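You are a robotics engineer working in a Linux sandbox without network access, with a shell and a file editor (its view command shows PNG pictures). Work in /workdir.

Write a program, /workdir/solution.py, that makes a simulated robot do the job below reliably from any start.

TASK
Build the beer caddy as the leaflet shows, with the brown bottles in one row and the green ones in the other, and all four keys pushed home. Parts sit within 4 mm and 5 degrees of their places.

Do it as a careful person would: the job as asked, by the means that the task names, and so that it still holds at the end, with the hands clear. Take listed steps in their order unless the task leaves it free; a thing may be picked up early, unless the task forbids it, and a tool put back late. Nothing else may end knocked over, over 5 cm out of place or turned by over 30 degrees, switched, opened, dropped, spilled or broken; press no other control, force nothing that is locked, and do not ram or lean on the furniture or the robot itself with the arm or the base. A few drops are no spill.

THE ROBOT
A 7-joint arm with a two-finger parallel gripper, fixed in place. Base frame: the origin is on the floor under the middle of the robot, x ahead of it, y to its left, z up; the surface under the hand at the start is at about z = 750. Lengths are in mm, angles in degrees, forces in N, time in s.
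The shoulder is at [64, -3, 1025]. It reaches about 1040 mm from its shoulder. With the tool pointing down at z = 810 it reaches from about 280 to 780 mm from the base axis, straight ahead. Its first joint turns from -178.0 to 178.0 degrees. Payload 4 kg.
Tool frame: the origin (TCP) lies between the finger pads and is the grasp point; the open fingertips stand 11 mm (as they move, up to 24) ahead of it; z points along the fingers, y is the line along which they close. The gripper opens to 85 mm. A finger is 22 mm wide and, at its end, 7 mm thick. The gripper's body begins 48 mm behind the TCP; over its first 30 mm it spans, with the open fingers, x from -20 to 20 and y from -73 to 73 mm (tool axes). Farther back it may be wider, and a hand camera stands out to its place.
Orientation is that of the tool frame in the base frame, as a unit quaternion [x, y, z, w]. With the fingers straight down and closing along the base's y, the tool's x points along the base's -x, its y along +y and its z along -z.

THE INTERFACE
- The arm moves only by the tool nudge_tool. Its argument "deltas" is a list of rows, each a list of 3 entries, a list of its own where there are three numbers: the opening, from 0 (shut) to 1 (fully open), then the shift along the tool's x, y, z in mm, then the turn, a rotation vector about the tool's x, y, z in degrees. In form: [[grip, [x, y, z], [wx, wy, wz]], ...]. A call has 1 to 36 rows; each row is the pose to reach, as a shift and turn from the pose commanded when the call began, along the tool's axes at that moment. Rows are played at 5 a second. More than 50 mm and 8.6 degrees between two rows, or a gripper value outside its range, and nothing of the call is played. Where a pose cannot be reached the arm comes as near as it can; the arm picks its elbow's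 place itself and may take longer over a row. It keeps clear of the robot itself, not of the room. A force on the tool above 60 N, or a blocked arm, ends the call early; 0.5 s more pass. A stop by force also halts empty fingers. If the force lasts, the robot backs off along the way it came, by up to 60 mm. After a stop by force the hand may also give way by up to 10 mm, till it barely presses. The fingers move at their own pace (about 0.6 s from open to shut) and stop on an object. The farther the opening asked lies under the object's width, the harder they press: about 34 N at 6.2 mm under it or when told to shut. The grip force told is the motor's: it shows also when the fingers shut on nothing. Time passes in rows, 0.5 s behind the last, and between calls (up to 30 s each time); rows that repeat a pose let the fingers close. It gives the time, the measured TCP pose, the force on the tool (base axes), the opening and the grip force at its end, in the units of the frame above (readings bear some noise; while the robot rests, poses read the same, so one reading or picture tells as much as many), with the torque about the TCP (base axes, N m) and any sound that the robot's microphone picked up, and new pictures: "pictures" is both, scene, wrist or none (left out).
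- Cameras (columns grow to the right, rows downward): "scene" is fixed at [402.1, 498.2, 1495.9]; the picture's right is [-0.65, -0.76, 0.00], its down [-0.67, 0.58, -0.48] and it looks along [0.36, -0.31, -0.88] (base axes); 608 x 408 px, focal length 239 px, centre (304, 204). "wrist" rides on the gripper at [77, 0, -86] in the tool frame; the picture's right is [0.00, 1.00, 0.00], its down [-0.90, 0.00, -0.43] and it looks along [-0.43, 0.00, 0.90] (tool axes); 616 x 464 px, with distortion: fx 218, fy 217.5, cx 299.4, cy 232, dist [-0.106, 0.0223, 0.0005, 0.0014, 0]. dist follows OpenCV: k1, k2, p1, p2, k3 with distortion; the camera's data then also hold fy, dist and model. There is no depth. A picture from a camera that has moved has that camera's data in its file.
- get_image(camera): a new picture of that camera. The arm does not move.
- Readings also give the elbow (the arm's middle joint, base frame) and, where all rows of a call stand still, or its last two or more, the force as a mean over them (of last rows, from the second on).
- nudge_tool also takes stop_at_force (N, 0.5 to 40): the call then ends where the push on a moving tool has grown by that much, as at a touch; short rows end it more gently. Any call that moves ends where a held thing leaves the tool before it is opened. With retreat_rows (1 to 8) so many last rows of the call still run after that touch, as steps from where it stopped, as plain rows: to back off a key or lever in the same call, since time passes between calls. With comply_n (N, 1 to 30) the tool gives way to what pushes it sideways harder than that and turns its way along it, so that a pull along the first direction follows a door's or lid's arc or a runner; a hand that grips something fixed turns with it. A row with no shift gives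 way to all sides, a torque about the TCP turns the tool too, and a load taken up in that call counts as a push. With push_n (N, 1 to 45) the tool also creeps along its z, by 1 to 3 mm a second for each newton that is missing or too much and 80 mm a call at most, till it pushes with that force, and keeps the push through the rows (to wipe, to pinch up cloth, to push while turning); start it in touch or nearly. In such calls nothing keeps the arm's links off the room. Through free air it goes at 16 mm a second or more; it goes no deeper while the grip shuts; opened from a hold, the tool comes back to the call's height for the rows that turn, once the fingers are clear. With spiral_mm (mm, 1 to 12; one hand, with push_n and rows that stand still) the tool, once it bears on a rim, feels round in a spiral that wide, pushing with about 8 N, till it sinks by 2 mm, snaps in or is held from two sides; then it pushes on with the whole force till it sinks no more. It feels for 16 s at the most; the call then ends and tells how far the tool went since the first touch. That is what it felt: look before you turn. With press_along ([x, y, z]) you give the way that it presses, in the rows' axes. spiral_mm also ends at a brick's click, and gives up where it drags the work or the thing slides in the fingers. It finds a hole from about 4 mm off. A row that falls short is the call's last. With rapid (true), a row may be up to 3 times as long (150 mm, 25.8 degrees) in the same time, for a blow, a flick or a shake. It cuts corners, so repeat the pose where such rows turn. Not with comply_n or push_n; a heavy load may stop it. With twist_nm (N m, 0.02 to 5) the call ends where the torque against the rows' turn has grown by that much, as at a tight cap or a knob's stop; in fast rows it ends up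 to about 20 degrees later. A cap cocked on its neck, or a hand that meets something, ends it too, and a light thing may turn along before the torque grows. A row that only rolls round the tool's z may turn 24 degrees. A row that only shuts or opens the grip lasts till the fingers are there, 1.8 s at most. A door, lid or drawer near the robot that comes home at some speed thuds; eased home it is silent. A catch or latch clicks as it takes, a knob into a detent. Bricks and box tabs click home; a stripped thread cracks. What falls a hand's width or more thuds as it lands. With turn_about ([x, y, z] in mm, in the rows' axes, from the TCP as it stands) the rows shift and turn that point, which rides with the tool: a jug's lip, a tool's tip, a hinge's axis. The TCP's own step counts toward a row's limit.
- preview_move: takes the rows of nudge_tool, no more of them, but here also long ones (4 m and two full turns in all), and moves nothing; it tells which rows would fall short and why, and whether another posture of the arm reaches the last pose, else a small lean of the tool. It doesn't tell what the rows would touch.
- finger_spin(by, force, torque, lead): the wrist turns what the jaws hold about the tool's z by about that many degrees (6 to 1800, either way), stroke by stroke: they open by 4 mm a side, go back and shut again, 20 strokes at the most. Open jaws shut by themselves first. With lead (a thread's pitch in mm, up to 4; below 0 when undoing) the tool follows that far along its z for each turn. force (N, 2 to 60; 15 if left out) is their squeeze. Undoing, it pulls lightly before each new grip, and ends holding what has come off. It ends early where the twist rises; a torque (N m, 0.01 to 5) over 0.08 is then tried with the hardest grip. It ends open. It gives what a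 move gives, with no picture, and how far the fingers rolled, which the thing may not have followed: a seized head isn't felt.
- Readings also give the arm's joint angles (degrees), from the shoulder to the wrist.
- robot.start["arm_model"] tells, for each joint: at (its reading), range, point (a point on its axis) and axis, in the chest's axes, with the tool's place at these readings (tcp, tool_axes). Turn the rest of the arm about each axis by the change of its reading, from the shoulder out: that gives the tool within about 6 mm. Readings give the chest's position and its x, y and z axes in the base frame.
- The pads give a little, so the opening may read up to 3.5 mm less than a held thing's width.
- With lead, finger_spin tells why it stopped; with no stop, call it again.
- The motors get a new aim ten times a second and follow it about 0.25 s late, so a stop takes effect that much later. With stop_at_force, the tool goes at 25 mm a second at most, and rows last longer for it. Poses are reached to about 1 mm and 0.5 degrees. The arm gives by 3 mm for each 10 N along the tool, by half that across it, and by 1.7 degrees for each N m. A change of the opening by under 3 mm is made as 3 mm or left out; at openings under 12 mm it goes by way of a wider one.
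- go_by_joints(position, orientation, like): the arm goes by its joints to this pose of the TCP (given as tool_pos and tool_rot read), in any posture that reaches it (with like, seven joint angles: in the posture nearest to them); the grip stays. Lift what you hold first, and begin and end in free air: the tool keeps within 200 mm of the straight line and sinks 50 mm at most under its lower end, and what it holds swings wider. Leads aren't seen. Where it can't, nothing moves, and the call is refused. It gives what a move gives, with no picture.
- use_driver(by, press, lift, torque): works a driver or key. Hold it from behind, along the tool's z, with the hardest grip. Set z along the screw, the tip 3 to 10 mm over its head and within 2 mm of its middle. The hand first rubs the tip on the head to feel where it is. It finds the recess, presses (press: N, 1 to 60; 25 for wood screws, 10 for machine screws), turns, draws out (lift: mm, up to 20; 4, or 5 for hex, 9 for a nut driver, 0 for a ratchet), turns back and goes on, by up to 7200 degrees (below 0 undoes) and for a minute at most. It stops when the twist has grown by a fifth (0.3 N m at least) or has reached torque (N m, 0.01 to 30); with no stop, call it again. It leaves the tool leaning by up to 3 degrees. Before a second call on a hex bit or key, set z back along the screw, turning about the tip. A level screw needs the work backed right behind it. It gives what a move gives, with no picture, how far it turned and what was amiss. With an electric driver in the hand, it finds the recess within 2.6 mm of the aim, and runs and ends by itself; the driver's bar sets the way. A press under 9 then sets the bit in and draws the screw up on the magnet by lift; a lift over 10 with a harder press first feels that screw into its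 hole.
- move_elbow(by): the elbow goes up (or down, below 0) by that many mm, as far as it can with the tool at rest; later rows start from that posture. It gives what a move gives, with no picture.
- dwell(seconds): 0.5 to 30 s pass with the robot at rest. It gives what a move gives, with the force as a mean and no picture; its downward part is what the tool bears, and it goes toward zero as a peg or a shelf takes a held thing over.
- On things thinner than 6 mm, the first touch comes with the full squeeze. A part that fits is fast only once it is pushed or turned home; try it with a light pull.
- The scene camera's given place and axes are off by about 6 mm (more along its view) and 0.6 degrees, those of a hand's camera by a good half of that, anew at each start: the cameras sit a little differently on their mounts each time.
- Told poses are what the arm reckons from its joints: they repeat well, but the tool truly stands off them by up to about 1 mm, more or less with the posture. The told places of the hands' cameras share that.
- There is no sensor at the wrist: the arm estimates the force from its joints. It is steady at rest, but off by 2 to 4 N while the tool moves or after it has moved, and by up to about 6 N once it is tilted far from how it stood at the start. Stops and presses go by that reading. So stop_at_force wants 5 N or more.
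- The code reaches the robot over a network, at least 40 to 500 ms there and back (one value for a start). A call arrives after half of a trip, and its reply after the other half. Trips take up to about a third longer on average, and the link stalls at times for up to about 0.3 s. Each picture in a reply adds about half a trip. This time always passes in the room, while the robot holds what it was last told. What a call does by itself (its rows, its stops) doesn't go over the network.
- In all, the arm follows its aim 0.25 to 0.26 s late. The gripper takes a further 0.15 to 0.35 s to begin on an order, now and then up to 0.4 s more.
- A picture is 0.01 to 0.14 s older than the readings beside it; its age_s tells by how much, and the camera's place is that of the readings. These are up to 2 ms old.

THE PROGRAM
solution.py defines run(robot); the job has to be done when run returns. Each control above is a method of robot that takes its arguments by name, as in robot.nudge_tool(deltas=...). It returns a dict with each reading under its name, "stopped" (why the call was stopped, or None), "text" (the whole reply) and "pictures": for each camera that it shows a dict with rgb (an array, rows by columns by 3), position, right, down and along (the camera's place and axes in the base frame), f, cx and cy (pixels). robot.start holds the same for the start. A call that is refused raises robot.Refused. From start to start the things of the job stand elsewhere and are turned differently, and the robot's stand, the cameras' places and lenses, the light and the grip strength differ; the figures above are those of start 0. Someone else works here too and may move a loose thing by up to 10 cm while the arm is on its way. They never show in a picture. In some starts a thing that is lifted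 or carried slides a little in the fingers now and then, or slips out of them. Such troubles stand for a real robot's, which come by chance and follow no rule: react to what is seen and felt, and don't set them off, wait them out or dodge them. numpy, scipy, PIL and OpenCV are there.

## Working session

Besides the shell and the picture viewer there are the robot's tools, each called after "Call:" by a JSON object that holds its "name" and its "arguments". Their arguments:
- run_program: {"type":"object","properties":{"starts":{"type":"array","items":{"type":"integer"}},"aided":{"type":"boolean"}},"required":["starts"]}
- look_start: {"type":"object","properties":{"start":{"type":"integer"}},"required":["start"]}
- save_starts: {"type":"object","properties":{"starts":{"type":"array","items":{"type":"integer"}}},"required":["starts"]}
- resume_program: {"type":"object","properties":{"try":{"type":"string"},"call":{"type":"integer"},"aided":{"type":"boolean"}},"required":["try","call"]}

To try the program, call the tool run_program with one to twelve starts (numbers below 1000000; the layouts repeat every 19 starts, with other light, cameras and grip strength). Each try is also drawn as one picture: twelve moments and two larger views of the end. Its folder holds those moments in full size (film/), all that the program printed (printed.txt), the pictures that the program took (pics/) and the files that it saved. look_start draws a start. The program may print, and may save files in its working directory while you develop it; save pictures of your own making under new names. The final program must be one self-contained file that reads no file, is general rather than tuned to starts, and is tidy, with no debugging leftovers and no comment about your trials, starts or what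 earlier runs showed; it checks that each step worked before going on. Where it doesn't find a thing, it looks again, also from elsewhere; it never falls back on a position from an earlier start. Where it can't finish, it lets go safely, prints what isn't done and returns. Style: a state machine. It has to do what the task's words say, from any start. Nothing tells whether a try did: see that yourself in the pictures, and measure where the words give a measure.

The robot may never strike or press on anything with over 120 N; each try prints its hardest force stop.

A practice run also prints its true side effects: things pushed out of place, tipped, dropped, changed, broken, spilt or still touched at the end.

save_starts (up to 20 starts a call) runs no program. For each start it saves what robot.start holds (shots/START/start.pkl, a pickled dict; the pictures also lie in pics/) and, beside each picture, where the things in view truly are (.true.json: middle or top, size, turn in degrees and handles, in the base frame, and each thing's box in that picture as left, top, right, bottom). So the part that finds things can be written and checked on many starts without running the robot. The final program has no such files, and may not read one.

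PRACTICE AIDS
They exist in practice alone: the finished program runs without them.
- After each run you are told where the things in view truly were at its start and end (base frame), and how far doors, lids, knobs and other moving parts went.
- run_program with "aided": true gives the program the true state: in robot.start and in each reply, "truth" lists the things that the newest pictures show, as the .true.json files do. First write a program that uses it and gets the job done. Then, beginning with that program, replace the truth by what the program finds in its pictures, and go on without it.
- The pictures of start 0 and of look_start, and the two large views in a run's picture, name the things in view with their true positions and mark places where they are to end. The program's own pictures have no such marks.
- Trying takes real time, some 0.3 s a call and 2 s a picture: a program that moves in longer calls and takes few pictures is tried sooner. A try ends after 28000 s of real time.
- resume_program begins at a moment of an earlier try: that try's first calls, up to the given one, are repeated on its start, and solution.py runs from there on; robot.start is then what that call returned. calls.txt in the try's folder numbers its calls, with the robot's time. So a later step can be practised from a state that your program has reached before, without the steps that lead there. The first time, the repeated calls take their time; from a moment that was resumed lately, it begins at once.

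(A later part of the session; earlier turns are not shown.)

```bash
cd /workdir; cat src/e_find.py
```

```text
# ---------------------------------------------------------------- finding things

class Chart:
    """Level maps of the table's surroundings, as a set of views shows them."""

    def __init__(self, views, low=(190, -750), high=(1050, 750), cell=3.0):
        self.views, self.low, self.cell = views, np.array(low, float), cell
        self.grid = np.stack(np.meshgrid(np.arange(low[0], high[0], cell), np.arange(low[1], high[1], cell)), -1)
        self.maps = {}

    def level(self, colour, z):
        if (colour, z) not in self.maps:
            points = np.dstack([self.grid, np.full(self.grid.shape[:2], z)])
            self.maps[colour, z] = evidence(self.views, colour, points, 0.04 * len(self.views)).astype(np.float32)
        return self.maps[colour, z]

    def match(self, pattern, yaw=0.0):
        """The pattern's score at each cell. A pattern lists (colour, height, weight, points in x and y)."""
        score = 0.0
        for colour, z, weight, points in pattern:
            cells = np.round(points[:, :2] @ turn(z=yaw)[:2, :2].T / self.cell).astype(int)
            half = np.abs(cells).max()
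            kernel = np.zeros((2 * half + 1, 2 * half + 1), np.float32)
            np.add.at(kernel, (cells[:, 1] + half, cells[:, 0] + half), weight / len(cells))
            score = score + cv2.filter2D(self.level(colour, z), -1, kernel, borderType=cv2.BORDER_CONSTANT)
        return score

    def peaks(self, pattern, yaws=(0.0,), count=1, apart=40.0):
        """The best places of a pattern: (score, x, y, yaw)."""
        scores = np.array([self.match(pattern, yaw) for yaw in yaws])
        best, found = scores.max(0), []
        for _ in range(count):
            row, column = np.unravel_index(best.argmax(), best.shape)
            found.append((best[row, column], *self.grid[row, column], yaws[scores[:, row, column].argmax()]))
            best[norm(self.grid - self.grid[row, column]) < apart] = -9
        return found


def outline_pattern(colour, placed, z, base, rim=12.0):
    """The cut through some shapes at a height has the colour, and a rim round it hasn't."""
    points = box(np.arange(-200, 201, 3), np.arange(-200, 201, 3), [z])
    distance = np.min([shape.distance(carry(inv(T), points)) for shape, T in placed], 0)
    return [(colour, base + z, 1.0, points[distance < 0.1]),
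            (colour, base + z, -1.0, points[(distance > 3) & (distance < 3 + rim)])]


def carry_all(poses, points):
    return points @ poses[:, :3, :3].transpose(0, 2, 1) + poses[:, None, :3, 3]


def face_spots(centre, size, count):
    """Points spread over a box's faces, each with its share of the face as a vector along the face's normal."""
    steps = (np.arange(count) + 0.5) / count - 0.5
    spots = np.vstack([np.roll(box((-0.5, 0.5), steps, steps), axis, 1) for axis in range(3)])
    areas = np.repeat(np.diag(np.prod(size) / np.array(size)) / count ** 2, 2 * count ** 2, 0)
    return centre + spots * size, areas


KEY_HEAD = np.array([0.0, 0.0, 33.0])
KEY_FACES = [("orange", 1.0, *face_spots(KEY_HEAD, (14, 22, 22), 4)),
             ("shank", 0.5, *face_spots((0, 0, 10), (13, 9, 18), 2))]


def key_likeness(views, poses):
    """The area of a key's outline that has its colours, less the area that hasn't, in units of its head."""
    total, weight = 0.0, 0.1
    for view in views:
        sight = view.eye - carry(poses[0], KEY_HEAD)
        local = sight / norm(sight) @ poses[:, :3, :3]
        shown = sample(view.unmasked, view.pixels(carry(poses[0], KEY_FACES[0][2]))).mean() ** 2
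        for colour, worth, points, areas in KEY_FACES if shown > 0.1 else ():
            pixels = view.pixels(carry_all(poses, points))
            agreement = (2 * sample(view.colours[colour], pixels) - 1) * sample(view.unmasked, pixels)
            total = total + shown * worth * np.sum(agreement * np.abs(local @ areas.T), 1) / 1100
        weight += shown
    return total / weight + np.zeros(len(poses))


def likeness(views, kind, poses):
    """For each pose of a part, how well its marks show their colours (0 to 1)."""
    poses = np.asarray(poses).reshape(-1, 4, 4)
    if kind is key_kind:
        return key_likeness(views, poses)
    total = 0.0
    for colour, points in kind.marks:
        total = total + evidence(views, colour, carry_all(poses, points)).mean(1) * len(points)
    return total / sum(len(points) for _, points in kind.marks)


def poses_from(values):
    poses = np.tile(np.eye(4), (len(values), 1, 1))
    poses[:, :3, :3], poses[:, :3, 3] = Rotation.from_rotvec(values[:, 3:], degrees=True).as_matrix(), values[:, :3]
    return poses


def settle(views, kind, pose, leeway, tries=150):
    """Varies a pose along and about the base axes till the part's colours agree best."""
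    pivot = shift(*carry(pose, KEY_HEAD if kind is key_kind else kind.shape.centre))
    chance = np.random.default_rng(0)
    mean, spread = np.zeros(6), np.array(leeway, float)
    for _ in range(5):
        values = mean + spread * chance.standard_normal((tries, 6))
        best = values[np.argsort(-likeness(views, kind, pivot @ poses_from(values) @ inv(pivot) @ pose))[:tries // 12]]
        mean, spread = best.mean(0), np.minimum(1.2 * best.std(0), spread)
    pose = pivot @ screw(mean) @ inv(pivot) @ pose
    return likeness(views, kind, pose)[0], pose


def fit_pose(views, placed, pose, leeway, others=(), reaches=(5, 3, 2, 2)):
    """Fits a rigid group of shapes by its edges, shifting and turning it along and about the base axes."""
    pivot = shift(*carry(pose @ placed[0][1], placed[0][0].centre))
    free = np.flatnonzero(leeway)

    def moved(values):
        full = np.zeros(6)
        full[free] = values
        return pivot @ screw(full) @ inv(pivot) @ pose

    fit = fit_edges(views, lambda values, _: [(shape, moved(values) @ T) for shape, T in placed],
                    np.array(leeway, float)[free], reaches, others, group=len(placed))
    fit.pose = moved(fit.values)
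    return fit


def level_leeway(mm, degrees):
    return mm, mm, 0, 0, 0, degrees


def alone(shape):
    return [(shape, np.eye(4))]


def calibrate(views, floor, reaches, others=()):
    """Finds the correction of the camera's place together with the floor's pose. Returns that pose."""
    def moved(values):
        return floor @ flat(values[6], values[7], 0, values[8])

    fit = fit_edges(views, lambda values, _: [(FLOOR, moved(values))], (5, 5, 5, 0.6, 0.6, 0.6, 5, 5, 4), reaches, others,
                    mount=lambda values: screw(values[:6]), start=np.r_[unscrew(views[0].camera.mount), 0, 0, 0])
    return moved(fit.values) if fit.share > 0.3 else None


def spot_floor(chart):
    score, x, y, yaw = chart.peaks(outline_pattern("wood", alone(FLOOR), 25, TABLE), np.arange(0, 180, 4))[0]
    return flat(x, y, TABLE, yaw) if score > 0.4 else None


def find_rack(chart):
    panels = [(kind.shape, T) for kind, T in RACK_SLOTS]
    pale = [(kind.shape, T) for kind, T in RACK_SLOTS if kind is not side_kind]
    base = TABLE + BOARD
    pattern = outline_pattern("bright", pale[:3], 50, base, 20) + outline_pattern("bright", pale[3:], 200, base, 30)
    pattern.append(("table", base, -1.0, box((-150, -135, 135, 150), np.arange(-190, 20, 10), [0])))
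    pattern.append(("table", base, 1.0, box((-175, 175), np.arange(-190, 60, 10), [0])))
    score, x, y, yaw = chart.peaks(pattern, np.arange(-45, 46, 3))[0]
    fit = fit_pose(chart.views, panels + alone(RACK), flat(x, y, base, yaw), level_leeway(5, 3), (), (6, 4, 3, 2))
    return fit.pose if score > 1.0 and fit.share > 0.35 else None


def find_tray(chart):
    base = TABLE + BOARD
    xs, ys = np.arange(-150, 151, 10), np.arange(-70, 181, 10)
    pattern = outline_pattern("wood", alone(Shape(TRAY.solids[1:5])), 23, base) + [
        ("table", base, -1.0, np.vstack([box(xs, (-72, 182), [0]), box((-150, 150), ys, [0])])),
        ("table", base, 1.0, np.vstack([box(xs, (-90, 200), [0]), box((-168, 168), ys, [0])]))]
    score, x, y, yaw = chart.peaks(pattern, np.arange(-45, 46, 3))[0]
    fit = fit_pose(chart.views, alone(TRAY), flat(x, y, base, yaw), level_leeway(4, 3), (), (4, 3, 2, 2))
    return fit.pose if score > 0.6 else None


def find_leaflet(chart):
    def band(z, xs):
        return box(xs, [LEAFLET_SLOPE * z], [0])

    wide = np.arange(-200, 201, 10)
    pattern = [("white", TABLE + 12, 1.0, band(12, wide)), ("white", TABLE, -1.0, box(wide, (-8, -16), [0])),
               ("white", TABLE + 220, 0.5, band(220, wide)), ("white", TABLE + 120, 1.0, band(120, (-202, -190, 190, 202))),
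               ("white", TABLE + 120, -1.0, band(120, (-230, -220, 220, 230)))]
    score, x, y, yaw = chart.peaks(pattern, np.arange(-140, -39, 2))[0]
    return flat(x, y, TABLE, yaw) if score > 1.0 else None


def find_table(chart):
    """A map of the cells that are well within the table's top."""
    green = cv2.morphologyEx((chart.level("table", TABLE) > 0.6).astype(np.uint8), cv2.MORPH_OPEN, np.ones((7, 7)))
    table = np.zeros_like(green)
    cv2.fillConvexPoly(table, cv2.convexHull(cv2.findNonZero(green)), 1)
    return cv2.erode(table, np.ones((7, 7)), borderValue=0) > 0


def lying(kind, centre, yaw, roll=0.0):
    """A bottle or key on its side, with its head or neck along yaw."""
    return shift(*centre) @ turn(z=yaw) @ turn(y=90) @ turn(z=roll) @ shift(*-kind.shape.centre)


def refit_bottle(views, kind, pose, others=()):
    if tilt_of(pose) < 45:
        return fit_pose(views, alone(BOTTLE), pose, (4, 4, 0, 0, 0, 0), others, (4, 3, 2, 2))
    return fit_pose(views, alone(BOTTLE), pose, (5, 5, 4, 4, 4, 4), others, (6, 4, 3, 2))


def find_bottles(chart, world, kind, count):
    """Poses of up to `count` loose bottles of a kind, standing or lying."""
    (glass, _), (cap, _) = kind.marks
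    views, starts = chart.views, []
    standing = [(cap, TABLE + 195, 1.0, circle(7, 0)), (cap, TABLE + 195, -0.7, circle(24, 0)),
                (glass, TABLE + 150, 0.7, circle(6, 0)), (glass, TABLE + 70, 0.7, circle(15, 0))]
    for _, x, y, _ in chart.peaks(standing, count=count + 3):
        starts.append(settle(views, kind, shift(x, y, world.ground((x, y, 0))), (4, 4, 0, 0, 0, 0), tries=60)[1])
    on_its_side = outline_pattern(glass, [(BOTTLE, lying(kind, (0, 0, 0), 0))], 0, TABLE + 30)
    for _, x, y, yaw in chart.peaks(on_its_side, np.arange(0, 360, 10), 3, 70):
        starts.append(settle(views, kind, lying(kind, (x, y, world.ground((x, y, 0)) + 27.6), yaw), (3, 3, 3, 3, 3, 3))[1])
    offers = []
    for start in starts:
        fit = refit_bottle(views, kind, start)
        offers.append((likeness(views, kind, fit.pose)[0] * min(fit.share, fit.count / 250), fit.pose))
    found, axis = [], box([0], [0], np.arange(20, 181, 10))
    taken = [(t.shape, t.pose) for t in world.built()] + world.fixtures()
    for score, pose in sorted(offers, key=lambda offer: -offer[0]):
        free = all(shape.distance(carry(inv(T) @ pose, axis)).min() > 4 for shape, T in taken + found)
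        if score > 0.2 and free and len(found) < count:
            found.append((BOTTLE, pose))
    return [pose for _, pose in found]


def fit_key(views, world, head):
    """Tries the ways a key can rest near a point, and returns the best score and pose."""
    ground, offers = world.ground(head), []
    others = [(shape, T) for shape, T in world.bodies() if shape is not KEY]
    rests = [(np.eye(4), ground + 33, 180), (turn(y=90), ground + 7, 360), (turn(x=90), ground + 11, 360),
             (turn(x=180), ground + 11, 180)]
    if ground > TABLE and norm(carry(world.tray, SOCKETS)[:, :2] - head[:2]).min() < 12:
        rests[0] = np.eye(4), ground + SOCKET_TOP + 11, 180

    def offer(start, search, leeway, handicap):
        fit = fit_pose(views, alone(KEY), settle(views, key_kind, start, search)[1], leeway, others, (2, 1.5))
        sunk = max(0.0, TABLE - 1 - carry(fit.pose, KEY.corners)[:, 2].min())
        handicap += 0.03 * sunk + 0.15 * (fit.pose[2, 2] < -0.7)
        offers.append((0.7 * likeness(views, key_kind, fit.pose)[0] + 0.5 * fit.share - handicap, fit.pose))

    around, lump = box(np.arange(-14, 15, 2), np.arange(-14, 15, 2), [0]), box((-6, 6), (-6, 6), (-6, 6))
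    for rest, z, period in rests:
        spots = around + (head[0], head[1], z)
        x, y, _ = spots[(evidence(views, "orange", spots[:, None] + lump).mean(1) - 0.004 * norm(around)).argmax()]
        tried = [flat(x + dx, y + dy, z, yaw) @ rest @ shift(*-KEY_HEAD)
                 for yaw in range(0, period, 15) for dx in (-2, 0, 2) for dy in (-2, 0, 2)]
        offer(tried[likeness(views, key_kind, tried).argmax()], level_leeway(1.5, 8), level_leeway(1.5, 6), 0.0)
    for _, start in sorted(offers, key=lambda offer: -offer[0])[:3]:
        offer(start, (2, 2, 4, 15, 15, 15), (1.5, 1.5, 1.5, 6, 6, 6), 0.07)
    return max(offers, key=lambda offer: offer[0])


def find_keys(chart, world, count):
    """Poses of up to `count` loose keys."""
    offers = []
    for z in TABLE + np.arange(8, 45, 9):
        pattern = [("orange", z, 1.0, circle(4, 0, 6)), ("orange", z, -1.0, circle(21, 0, 16))]
        offers += [(score, np.array([x, y, z])) for score, x, y, _ in chart.peaks(pattern, count=8, apart=18)]
    found, tried = [], [carry(t.pose, KEY_HEAD) for t in world.built(key_kind)]
    for score, head in sorted(offers, key=lambda offer: -offer[0]):
        if score > 0.55 and all(norm((head - other) * (1, 1, 0.4)) > 17 for other in tried) and len(found) <= count:
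            fit, pose = fit_key(chart.views, world, head)
            if all(norm(carry(pose, KEY_HEAD) - other) > 12 for other in tried):
                found.append((score + fit, pose))
            tried += [head, carry(pose, KEY_HEAD)]
    return [pose for _, pose in sorted(found, key=lambda offer: -offer[0])[:count]]


def refit(views, world, thing):
    """Fits a loose part near its last pose. The fit's `found` tells whether the part is there."""
    others = world.bodies([thing])
    if thing.kind in BOTTLES:
        fit = refit_bottle(views, thing.kind, thing.pose, others)
    elif thing.kind is key_kind:
        resting = np.abs(thing.pose[2, :3]).max() > 0.999
        leeway = level_leeway(2, 5) if resting else (1.5, 1.5, 1, 3, 3, 3)
        fit = fit_pose(views, alone(KEY), thing.pose, leeway, others, (4, 3, 2, 2))
    else:
        fit = fit_pose(views, alone(thing.shape), thing.pose, level_leeway(3, 1.5), others, (6, 4, 3, 2))
    fit.found = fit.share > 0.25 and fit.count > 12
    return fit


def fit_with_caddy(views, world, thing, place, leeway, starts=((0, 0, 0, 0, 0, 0),)):
    """Fits six values of a part, whose pose is place(values, view, caddy, sway), together with the caddy's pose, the
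    handle's sway and the lean of each end. Of several starts, the one that the pictures bear out best wins."""
    built = [t for t in world.built() if t is not thing and t.kind not in BOTTLES]
    ends, others = world.built(end_kind), world.bodies(built + [thing])

    def caddy(values):
        return levelled(world.floor.pose) @ flat(*values[6:10]), world.sway + values[10]

    def layout(values, view):
        pose, sway = caddy(values)
        leans = {end: turn(x=lean) for end, lean in zip(ends, values[11:])}
        return [(thing.shape, place(values[:6], view, pose, sway))] + [
            (t.shape, pose @ swayed(t.seat, sway) @ leans.get(t, np.eye(4))) for t in built]

    def fit_from(part, sway=0):
        start = np.r_[part, 0, 0, 0, 0, sway, np.zeros(len(ends))]
        fit = fit_edges(views, lambda values, view: layout(values + start, view),
                        np.r_[leeway, 3, 3, 0.5, 1.5, 2, [0.3] * len(ends)], (6, 4, 3, 2, 2), others)
        fit.values = fit.values + start
        fit.caddy, fit.sway = caddy(fit.values)
        fit.merit -= (5 + norm(start)) * start.any()
        return fit

    fits = [fit_from(start) for start in starts]
    if any(t.kind is handle_kind for t in built):
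        fits += [fit_from(starts[0], sway) for sway in (3, -3, 6, -6, 9, -9, 12, -12)]
    return max(fits, key=lambda fit: fit.merit)


def fit_hold(views, world, thing, held, slide, swivel):
    """Fits a part's pose in the hand, where it may have slid (mm) and swivelled."""
    fit = fit_with_caddy(views, world, thing, lambda values, view, *_: view.tool @ screw(values) @ held,
                         (slide, 0.3, slide, 0.2, swivel, 0.3))
    fit.held = screw(fit.values[:6]) @ held
    return fit


def fit_seat(views, world, thing, along, shortfalls):
    """Fits how far a part is off its seat, in the caddy's axes; it may have stopped short on its way along a direction."""
    def place(values, _, caddy, sway):
        seat = swayed(thing.seat, world.sway if thing.kind is handle_kind else sway)
        pivot = shift(*carry(seat, thing.shape.centre))
        return caddy @ pivot @ screw(values) @ inv(pivot) @ seat

    return fit_with_caddy(views, world, thing, place, (2, 2, 2, 1.5, 1.5, 1.5),
                          [np.r_[-short * along, 0, 0, 0] for short in shortfalls])


def locate_caddy(chart, world):
    """Finds what is built so far, where it was or elsewhere."""
    placed, others = [(t.shape, swayed(t.seat, world.sway)) for t in world.built()], world.bodies(world.things)
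    starts = [world.floor.pose, spot_floor(chart)]
    fits = [fit_pose(chart.views, placed, T, level_leeway(4, 3), others, (6, 4, 3, 2)) for T in starts if T is not None]
    best = max(fits, key=lambda fit: fit.share)
    if best.share > 0.3:
        world.set_caddy(min((best.pose @ spin for spin in floor_kind.symmetries),
                            key=lambda T: abs(wrap(yaw_of(T) - yaw_of(world.floor.pose)))))
    return best.share > 0.3


def take_stock(chart, world):
    """Finds the loose bottles and keys anew."""
    world.things = [t for t in world.things if t.seat is not None or t.kind not in BOTTLES + (key_kind,)]
    for kind in BOTTLES:
        world.things += [Thing(kind, T) for T in find_bottles(chart, world, kind, 3 - len(world.built(kind)))]
    hiding = [(t.shape, t.pose) for t in world.things if t.kind in BOTTLES]
    hiding += [(LEAFLET, world.leaflet)] * (world.leaflet is not None)
    uncovered = Chart([view.ignoring(hiding) for view in chart.views])
    world.things += [Thing(key_kind, T) for T in find_keys(uncovered, world, 4 - len(world.built(key_kind)))]
```

```bash
cd /workdir; cat src/f_arm.py src/g_plan.py | head -c 29000
```

```text
# ---------------------------------------------------------------- the arm

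SHOULDER = np.array([60.0, 0.0, 1025.0])
UPPER_ARM, FOREARM, HAND_LENGTH = 420.8, 314.3, 309.5
ROLL_LIMIT = 168.0
FULL_OPENING = 85.0


def posture(T):
    """For the elbow-up arm at a tool pose: room to its limits (about degrees), the last joint's angle, the elbow."""
    wrist = T[:3, 3] - HAND_LENGTH * T[:3, 2] - SHOULDER
    span = norm(wrist)
    if not 242 < span < 722 or norm(wrist[:2]) < 150:
        return -1.0, 0.0, SHOULDER
    bend = np.arccos((span ** 2 - UPPER_ARM ** 2 - FOREARM ** 2) / (2 * UPPER_ARM * FOREARM))
    lean = np.arccos(wrist[2] / span) - np.arcsin(FOREARM * np.sin(bend) / span)
    swing = turn(z=bearing(wrist))
    R = (swing @ turn(y=np.degrees(lean + bend)))[:3, :3].T @ T[:3, :3] * (-1, -1, 1)
    twist, nod, roll = np.degrees([-np.arctan2(R[1, 2], R[0, 2]), np.arccos(np.clip(R[2, 2], -1, 1)),
                                   -np.arctan2(R[2, 1], -R[2, 0])])
    room = min((span - 242) / 2, (722 - span) / 2, 140 - abs(twist), nod - 10, 114 - nod)
    return room, roll, SHOULDER + carry(swing, UPPER_ARM * np.array([np.sin(lean), 0, np.cos(lean)]))


def reach_room(poses, roll=None):
    """The least room to the arm's limits along some poses. Given the last joint's angle now, the first pose is the
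    present one, and the way is only asked not to lead farther beyond a limit than that is."""
    least, allowance = 99.0, None
    for T in poses:
        room, angle, _ = posture(T)
        start = roll is not None and allowance is None
        roll = angle if roll is None else roll + wrap(angle - roll)
        rooms = np.array([room, ROLL_LIMIT - abs(roll)])
        if allowance is None:
            allowance = np.maximum(0.0, 6.0 - rooms) * start
        least = min(least, np.min(rooms + allowance))
        if least < 0:
            break
    return least


def blend(A, B, fractions, winding=0):
    """Poses between A and B. The turn about the upright takes `winding` extra rounds."""
    change = Rotation.from_matrix(B[:3, :3] @ A[:3, :3].T).as_quat()
    roll = wrap(2 * np.degrees(np.arctan2(change[2], change[3]))) + 360 * winding
    rest = unscrew(inv(turn(z=roll) @ A) @ B)[3:]
    poses = []
    for f in fractions:
        T = turn(z=roll * f) @ A @ turn(*rest * f)
        T[:3, 3] = A[:3, 3] + f * (B[:3, 3] - A[:3, 3])
        poses.append(T)
    return poses


def leg(A, B, step=40.0, winding=0, degrees=8.0):
    """Evenly spaced poses from A (left out) to B, no farther apart than a row may be."""
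    probe = blend(A, B, (0.0, 0.01), winding)
    angle = 100 * norm(unscrew(inv(probe[0]) @ probe[1])[3:])
    count = max(1, int(np.ceil(max(norm(B[:3, 3] - A[:3, 3]) / step, angle / degrees) - 1e-6)))
    return blend(A, B, np.arange(1, count + 1) / count, winding)


def chain(poses, step):
    return poses[:1] + [T for A, B in zip(poses, poses[1:]) for T in leg(A, B, step)]


class Arm:
    """Moves the tool to poses in the base frame, and keeps the newest readings.

    Rows count from the commanded pose, which the robot doesn't tell; `aim` is a running estimate of it.
    """

    def __init__(self, robot):
        self.robot, self.camera = robot, Camera()
        self.opening = FULL_OPENING
        self.read(robot.start)
        self.forget_aim()
        self.camera.place = inv(self.pose) @ self.view().told

    def read(self, reply):
        self.reply = reply
        self.pose = shift(*reply["tool_pos"])
        self.pose[:3, :3] = Rotation.from_quat(reply["tool_rot"]).as_matrix()
        self.force = np.array(reply["ft_force"], float)
        self.width = float(reply["gripper_width"])
        self.roll = float(reply["joint angles"][-1])

    def forget_aim(self):
        self.aim, self.doubt = self.pose.copy(), np.array([3.0, 0.4]) ** 2

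    def learn_aim(self):
        """Draws the estimate toward the measured pose; for a tool that touches nothing."""
        gain = self.doubt / (self.doubt + np.array([0.4, 0.08]) ** 2)
        self.aim = self.aim @ screw(np.repeat(gain, 3) * unscrew(inv(self.aim) @ self.pose))
        self.doubt = (1 - gain) * self.doubt + np.array([0.15, 0.02]) ** 2

    def play(self, poses, opening=None, free=False, **options):
        """Plays the poses as rows. Returns False if the arm was stopped or fell short."""
        if opening is not None:
            self.opening = float(np.clip(opening, 0, FULL_OPENING))
        for first in range(0, len(poses), 36):
            batch = poses[first:first + 36]
            rows = [unscrew(inv(self.aim) @ T) for T in batch]
            self.read(self.robot.nudge_tool(
                deltas=[[self.opening / FULL_OPENING, row[:3].tolist(), row[3:].tolist()] for row in rows],
                pictures="none", **options))
            self.fell_short = "out of reach" in self.reply["text"]
            if self.reply["stopped"] or self.fell_short:
                self.forget_aim()
                return False
            self.doubt[0] += self.doubt[1] * np.radians(norm(rows[-1][:3])) ** 2
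            self.aim = batch[-1].copy()
        if free:
            self.learn_aim()
        return True

    def move(self, *goals, step=40.0, **options):
        return self.play(chain([self.aim, *goals], step)[1:] + [goals[-1]], **options)

    def give(self, force):
        """How far the arm gives way to a force."""
        along = self.pose[:3, 2]
        return 0.15 * (force + along * (along @ force))

    def grip(self, opening):
        self.play([self.aim], opening)
        self.doubt[0] += 1.0

    def view(self):
        return View(self.robot.get_image(camera="wrist")["pictures"]["wrist"], self.camera, self.pose.copy(), self.width)


# ---------------------------------------------------------------- planning

STANDOFF = 50.0
LIFT = 45.0
FAR = 30.0
EYE = (77.0, 0.0, -86.0)


class Space:
    """The table and a list of bodies, to keep things clear of."""

    def __init__(self, bodies):
        self.bodies = [(shape, inv(T)) for shape, T in bodies]
        corners = [carry(T, shape.corners) for shape, T in bodies]
        self.low = np.array([c.min(0) for c in corners]).reshape(-1, 3)
        self.high = np.array([c.max(0) for c in corners]).reshape(-1, 3)

    def clearance(self, points, enough=FAR, table=True):
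        """The least distance of the points from anything, up to `enough`."""
        low, high = points.min(0), points.max(0)
        least = min(enough, low[2] - TABLE) if table else enough
        for index in np.flatnonzero(np.all((self.low < high + least) & (self.high > low - least), 1)):
            shape, back = self.bodies[index]
            local = carry(back, points)
            near = np.all((local > shape.low - least) & (local < shape.high + least), 1)
            if near.any():
                least = min(least, shape.distance(local[near]).min())
            if least < 0:
                break
        return least

    def hand_clearance(self, poses, opening, enough=FAR, least=0.0):
        """The hand's and the forearm's clearance along some poses; the search ends once it is under `least`."""
        for T in poses:
            enough = self.clearance(carry(T, hand_points(opening)), enough)
            if enough >= least and T[2, 3] - HAND_LENGTH * T[2, 2] < TABLE + 380:
                forearm = np.linspace(T[:3, 3] - HAND_LENGTH * T[:3, 2], posture(T)[2], 8)[:6]
                enough = self.clearance(forearm, enough + 75) - 75
            if enough < least:
                break
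        return enough


class Step:
    """A part's way to where it is let go: in the caddy's frame if that is a seat, else in the base frame.

    The robot takes a look at way[-3], and the last leg is straight. `entries` are the distances from the way's end
    at which the part has to slip into something.
    """

    def __init__(self, kind, title, way, entries=(), seat=None):
        self.kind, self.title, self.way, self.entries, self.seat = kind, title, way, entries, seat
        self.along = (way[-1] - way[-2])[:3, 3] / norm((way[-1] - way[-2])[:3, 3])

    def placed(self, caddy, sway=0.0):
        return self.way if self.seat is None else [caddy @ swayed(self.seat, sway) @ inv(self.seat) @ T for T in self.way]


def rest_step(kind, pose):
    return Step(kind, "set down the " + kind.name, [raised(pose, dz) for dz in (45, 18, 6, 0)])


def return_step(thing):
    """Takes a part back to where it is now, which may be a slot."""
    return Step(thing.kind, "put back the " + thing.kind.name, [raised(thing.pose, dz) for dz in (LIFT, 32, 27, 0)], [22, 14])


def leaflet_jobs():
    """The jobs in the leaflet's order. Each is a list of alternative steps, of which one has to be done."""
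    def seated(kind, title, way, entries):
        return Step(kind, title, way, entries, way[-1])

    def end(spin):
        way = [turn(z=spin) @ flat(x, 0, z, 90) for x, z in ((165, 45), (152, 10), (147, 0), (102, 0))]
        return [seated(end_kind, "end", way, [40])]

    def key(title, spin, z):
        seat = turn(z=spin) @ shift(115.4, 0, z - 22)
        return [seated(key_kind, title, [seat @ shift(x, 0, z) for x, z in ((22, 55), (3, 30), (0, 25), (0, 0))], [22])]

    def side(sign):
        way = [shift(0, sign * y, z) for y, z in ((90, 150), (67.5, 124), (67.5, 119), (67.5, 35))]
        return [seated(side_kind, "side", way, [80, 40])]

    def short(x):
        """It leans away from the end and is let go a little early, which keeps the knuckles off the end."""
        leaning = shift(x, 0, 78) @ turn(y=-2.4 * np.sign(x)) @ shift(z=-78)
        way = [flat(0.3 * x, 0, z, 90) for z in (215, 135)] + [leaning @ flat(0, 0, z, 90) for z in (124, 119, 36)]
        return [Step(short_kind, "short divider", way, [79, 20], flat(x, 0, 26, 90))]

    def bottle(kind, x, y):
        way = [shift(0.5 * x, 1.3 * y, z) for z in (240, 135)] + [shift(x, y, z) for z in (124, 119, 26)]
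        return [seated(kind, kind.name, way, [89, 60])]

    long_way = [flat(0, 0, 285, 20), flat(0, 0, 50, 20), shift(z=36), shift(z=30), shift(z=21)]
    handle_way = [shift(275, 0, 250), shift(254, 0, 238.1), shift(248, 0, 238.1), shift(0, 0, 238.1)]
    return ([end(0), end(180), key("floor key", 0, 26), key("floor key", 180, 26), side(1), side(-1),
             [seated(long_kind, "long divider", long_way, [5])], short(32.2), short(-32.2)]
            + [bottle(kind, x, y) for kind, y in zip(BOTTLES, (33, -33)) for x in (65.6, -65.6, 0)]
            + [[seated(handle_kind, "handle", [turn(z=spin) @ T for T in handle_way], [244, 40]) for spin in (0, 180)],
               key("handle key", 0, 254), key("handle key", 180, 254)])


def strain(poses, room, clearance, wanted):
    """What speaks against working at these tool poses."""
    lean = np.degrees(np.arccos(-poses[0][2, 2]))
    return (lean / 40) ** 2 + 3 * ramp(room, 35, 0) ** 2 + 4 * ramp(clearance, wanted, 1) ** 2


def nearest_first(pose, grasp, spins):
    """The symmetries under which the arm reaches a part, those with the most upright and relaxed hand first."""
    offers = []
    for spin in spins:
        T = pose @ spin @ grasp.hold
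        room = reach_room([T]) if T[2, 2] < 0.05 else -1
        if room > 2:
            offers.append((strain([T], room, FAR, 9), spin))
    return sorted(offers, key=lambda offer: offer[0])


def best_hold(kind, way, grasp, space, spins):
    """The best (cost, symmetry) for holding a part by a grasp along a way, and for the open hand at the way's end."""
    best = np.inf, None
    tight = 1.5 if kind in (key_kind, short_kind) else 2.5
    for bound, spin in nearest_first(way[-1], grasp, spins):
        if bound >= best[0]:
            break
        held = [T @ spin @ grasp.hold for T in reversed(way)]
        away = [held[0] @ shift(z=-back) for back in np.linspace(0, STANDOFF, 5)]
        clearance = space.hand_clearance(away[:1], grasp.opening, 9, tight)
        room = reach_room(away[:0:-1] + held) if clearance >= tight else -1
        if room > 2:
            clearance = space.hand_clearance(away[1:], grasp.opening, clearance, tight)
            clearance = space.hand_clearance(held, grasp.width, clearance, tight)
            cost = strain(held, room, clearance, 3 * tight)
            if clearance >= tight and cost < best[0]:
                best = cost, spin
    return best


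def lift_way(pose):
    """A loose part's way up from where it is, last pose first."""
    return [raised(pose, dz) for dz in (LIFT, 30, 15, 0)]


class Holds:
    """The grasps that work along a way, found as they are asked for. allowed(grasp, symmetry) rules some out."""

    def __init__(self, kind, way, space, allowed):
        self.kind, self.way, self.space, self.allowed, self.known = kind, way, space, allowed, {}

    def __call__(self, grasp):
        if grasp not in self.known:
            spins = [spin for spin in self.kind.symmetries if self.allowed(grasp, spin)]
            self.known[grasp] = best_hold(self.kind, self.way, grasp, self.space, spins)
        return self.known[grasp]


def shared_grasp(places, bound=np.inf):
    """The cheapest (cost, grasp) that works at all of some places, given as Holds."""
    best = bound, None
    for grasp in sorted(places[0].kind.grasps, key=lambda g: g.cost):
        cost = grasp.cost
        if cost >= best[0]:
            break
        for holds in sorted(places, key=lambda holds: grasp not in holds.known):
            cost += holds(grasp)[0] if cost < best[0] else 0
        if cost < best[0]:
            best = cost, grasp
    return best


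def step_holds(step, caddy, space):
    """A key goes in by a firm grasp, with the camera on the outer side, where it sees the hole."""
    def allowed(grasp, spin):
        return step.seat is None or step.kind is not key_kind or (not grasp.rough and carry(spin @ grasp.hold, EYE)[0] > 30)

    return Holds(step.kind, chain(step.placed(caddy), 16), space, allowed)


def on_bare_table(world, points):
    cells = np.round((points[:, :2] - world.chart.low) / world.chart.cell).astype(int)
    return np.all((cells >= 0) & (cells < world.table.shape[::-1])) and world.table[cells[:, 1], cells[:, 0]].all()


WORK_ZONE = Shape([box((-168, 168), (-92, 92), (0, 270)), box((-295, 295), (-72, 72), (80, 270))])


def within(zone, pose, things, margin=0.0):
    """The things that reach into a shape, or come that near to it."""
    space = Space([(zone, pose)])
    return [t for t in things if space.clearance(carry(t.pose, t.shape.surface), margin + 1, False) < margin]


def choose_site(world, jobs):
    """A place for the caddy at which the awkward steps can be done, with few things in the way."""
    movable = [t for t in world.loose() if t.kind in BOTTLES + (key_kind,)]
    bodies = world.bodies([world.floor] + movable)
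    space, offers = Space(bodies), []
    plan = box(np.linspace(-165, 165, 34), np.linspace(-92, 92, 19), [12])
    middle = (carry(world.rack, (0, 66, 0))[1] + carry(world.tray, (0, -80, 0))[1]) / 2
    for x, y, yaw in box(range(370, 621, 25), middle + np.arange(-60, 61, 15), range(0, 180, 10)):
        site = flat(x, y, TABLE, yaw)
        across = abs(wrap(yaw - bearing((x, y)) - 90, 180))
        clearance = space.clearance(carry(site, plan), 30, False) if across < 65 else 0
        if clearance > 5 and on_bare_table(world, carry(site, plan)):
            offers.append((2 * ramp(clearance, 30, 5) ** 2 + (across / 40) ** 2 + ((x - 490) / 120) ** 2
                           + 2 * len(within(WORK_ZONE, site, movable)), site))
    best, tried = (np.inf, None), 0
    for cost, site in sorted(offers, key=lambda offer: offer[0]):
        for index in (2, 3, 0, 1, 15, 16, 17):
            if cost < best[0]:
                built = [(FLOOR, site)] + [(job[0].kind.shape, site @ job[0].seat) for job in jobs[:index]]
                there = Space((bodies if index < 15 else world.fixtures()) + built)
                cost += min(shared_grasp([step_holds(step, site, there)])[0] for step in jobs[index])
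        best = min(best, (cost, site), key=lambda offer: offer[0])
        tried += best[1] is not None
        if tried > 20:
            break
    return best[1]


class Transfer:
    """One move of a part. At both ends the tool's pose is the part's pose, times a symmetry, times the grasp."""

    def __init__(self, thing, step, grasp, source, target):
        self.thing, self.step, self.grasp = thing, step, grasp
        self.take, self.put = source(grasp)[1], target(grasp)[1]
        self.attempts = 0


def free_spots(world, thing, count=14):
    """Roomy places on the bare table, outside the work zone."""
    space = Space(world.bodies([thing]) + [(WORK_ZONE, world.site)])
    radius = 25 + thing.shape.radius / 2
    offers, ring = [], np.vstack([circle(r, z) for r in (0, radius) for z in (5, thing.shape.high[2] / 2)])
    for spot in box(range(280, 781, 25), range(-650, 651, 25), [TABLE]):
        if 330 < norm(spot[:2]) < 770 and on_bare_table(world, spot + ring):
            clearance = space.clearance(spot + ring, 100, False)
            if clearance > 0:
                offers.append((abs(norm(spot[:2]) - 540) / 150 + norm(spot - thing.middle) / 600 - clearance / 40, spot))
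    spots = []
    for _, spot in sorted(offers, key=lambda offer: offer[0]):
        if len(spots) < count and all(norm(spot - other) > 65 for other in spots):
            spots.append(spot)
    return spots


def rest_steps(thing, spot):
    """Steps that stand or lay a part down at a spot."""
    kind, steps = thing.kind, []
    rests = [(np.eye(4), 1 if kind in BOTTLES else 180)]
    if tilt_of(thing.pose) > 45 or kind is key_kind:
        rests += [(turn(y=90), 360)] * (kind in BOTTLES or kind is key_kind)
        rests += [(turn(x=90), 360)] * (kind not in BOTTLES and bool(abs(thing.pose[2, 1]) > 0.5))
    for rest, period in rests:
        corners = carry(rest, kind.shape.corners)
        centred = shift(*-carry(rest, kind.shape.centre)[:2], -corners[:, 2].min()) @ rest
        steps += [rest_step(kind, flat(*spot, bearing(spot) + yaw) @ centred) for yaw in range(0, period, 45)]
    return steps


def plan_transfer(world, things, steps, shunned=()):
    """The best move of one of the things along one of the steps; else a move to a stopover on the way there.

    `shunned` lists (thing, grasp) that are not to be tried again.
    """
    def first_move(source, goals, stopovers, depth, bound):
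        best = bound, None
        for tried, group in enumerate(stopovers if depth else [goals]):
            for step, target in group:
                cost, grasp = shared_grasp([source, target], best[0])
                if grasp and depth:
                    cost += first_move(target, goals, [group], depth - 1, best[0] - cost)[0]
                if cost < best[0] - 1e-6:
                    best = cost, (step, grasp, source, target)
            if best[1] and tried > 3:
                break
        return best

    def options(thing):
        space = Space(world.bodies([thing]))

        def targets(ways):
            return [(step, step_holds(step, world.floor.pose, space)) for step in ways
                    if step.seat is not None or space.clearance(carry(step.way[-1], thing.shape.surface), 9, False) > 3]

        source = Holds(thing.kind, lift_way(thing.pose), space, lambda grasp, _: (thing, grasp) not in shunned)
        return source, targets(steps), functools.cache(lambda: [targets(rest_steps(thing, spot))
                                                                for spot in free_spots(world, thing)])

    known, best = {thing: options(thing) for thing in things}, (np.inf, None)
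    for depth in range(3):
        for thing, (source, goals, stopovers) in known.items():
            cost, move = first_move(source, goals, stopovers() if depth else [], depth, best[0])
            if move:
                best = cost, Transfer(thing, *move)
        if best[1]:
            return best[1]
    return None


def viewpoint(world, arm, thing, earlier, distances, pitches=(0, 25)):
    """A tool pose that shows a thing well, from another side than the earlier views."""
    space, others = Space(world.bodies()), world.bodies([thing])
    points = carry(thing.pose, thing.shape.surface[::len(thing.shape.surface) // 25])
    offers = []
    for heading, distance, pitch in itertools.product(range(0, 360, 30), distances, pitches):
        T = hand_pose(thing.middle, heading, pitch) @ shift(*-carry(arm.camera.place, distance * np.array([0, -0.2, 0.98])))
        if reach_room([T]) > 8 and space.hand_clearance([T], FULL_OPENING, FAR, FAR) >= FAR:
            eye = carry(T, arm.camera.place[:3, 3])
            hidden = np.any([shape.hides(carry(inv(P), eye), carry(inv(P), points)) for shape, P in others], 0).mean()
            sight = (eye - thing.middle) / distance
            apart = min([1.0] + [norm(sight - (v.eye - thing.middle) / norm(v.eye - thing.middle)) for v in earlier])
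            offers.append((6 * hidden + distance / 100 + abs(posture(T)[1] - arm.roll) / 120 - 4 * apart, T))
    return min(offers, key=lambda offer: offer[0])[1] if offers else None


def via_poses(ends, count):
    """Poses for a roadmap: above and behind its ends, and scattered over the way between them."""
    chance = np.random.default_rng(count)
    for T in ends:
        yield from (raised(T, dz) for dz in (30, 65, 105, 145, 185, 230, 280))
        yield from (T @ shift(z=-back) for back in (30, 70))
    for _ in range(count):
        T, other = ends[::chance.choice((1, -1))]
        point = T[:3, 3] + chance.choice((0, 0, 1)) * chance.uniform() * (other[:3, 3] - T[:3, 3])
        wild = chance.uniform()
        point[:2] *= 1 + chance.uniform() * (470 / norm(point[:2]) - 1)
        point += wild * chance.normal(0, 40, 3) + chance.uniform(20, 330) * UP
        upright = hand_pose(point, bearing(T[:3, 1]) - 90 + wild ** 2 * chance.normal(0, 90))
        outward = np.cross(point, UP) / norm(point[:2]) * wild * chance.uniform(0, 35)
        via = turn(*outward) @ blend(T, upright, [min(1.0, chance.uniform(0, 2))])[0]
        via[:3, 3] = point
        yield via


def roadmap_route(start, roll, goal, clearance, lowest, margin, count):
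    """Searches a roadmap of about `count` poses for rows that keep a margin, or what there is of it near the ends.
    High ways are preferred."""
    def wanted(T):
        return min([margin] + [gap - 1.5 + 0.15 * norm(T[:2, 3] - end[:2, 3]) for end, gap in gaps])

    def clear(T):
        return clearance(T, wanted(T), wanted(T)) >= wanted(T)

    @functools.cache
    def stretch(i, j):
        for winding in (0, 1, -1):
            if reach_room([nodes[i]] + leg(nodes[i], nodes[j], 40, winding), rolls[i]) >= 0:
                poses = leg(nodes[i], nodes[j], 0.7 * margin, winding, margin / 5)
                if not all(map(clear, poses[2::4] + poses[0::4] + poses[1::2])):
                    return None
                pace = 16 + 24 * ramp(min(map(wanted, poses)), 5, 20)
                return leg(nodes[i], nodes[j], pace, winding, 2 + pace / 7) + [nodes[j]]
        return None

    gaps = [(T, clearance(T, FAR, -np.inf)) for T in (start, goal)]
    nodes = [start, goal] + [T for T in via_poses((start, goal), count) if reach_room([T]) > 4 and clear(T)]
    rolls = [roll] + [posture(T)[1] for T in nodes[1:]]
    places = np.array([np.r_[T[:2, 3], 1.5 * angle, T[2, 3], 150 * T[:3, 2]] for T, angle in zip(nodes, rolls)])
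    heights = np.array([lowest(T) for T in nodes])
    risk = 6 * ramp(np.minimum(heights[:, None], heights), TABLE + 295, TABLE + 50)
    lengths = 40 + norm(places[:, None] - places) + risk * np.maximum(norm(places[:, None, :3] - places[:, :3]) - 60, 0)
    for _ in range(4 * count):
        before, path = csgraph.dijkstra(lengths, indices=0, return_predecessors=True)[1], [1]
        while path[0] > 0:
            path.insert(0, int(before[path[0]]))
        if path[0] < 0:
            break
        blocked = next((pair for pair in zip(path, path[1:]) if stretch(*pair) is None), None)
        if blocked is None:
            return [T for pair in zip(path, path[1:]) for T in stretch(*pair)]
        lengths[blocked] = 0
    return None


def route(start, roll, goal, space, opening, load=None):
    """Rows from one tool pose to another that keep the hand, and the points of its load, clear of everything."""
    def clearance(T, enough, least):
        enough = space.hand_clearance([T], opening, enough, least)
        return enough if load is None or enough < least else space.clearance(carry(T, load), enough)

    def lowest(T):
        return carry(T, hand_points(opening) if load is None else load)[:, 2].min()

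    tries = (roadmap_route(start, roll, goal, clearance, lowest, *effort) for effort in ((22, 50), (14, 120), (7, 200)))
    return next(filter(None, tries), None)
```

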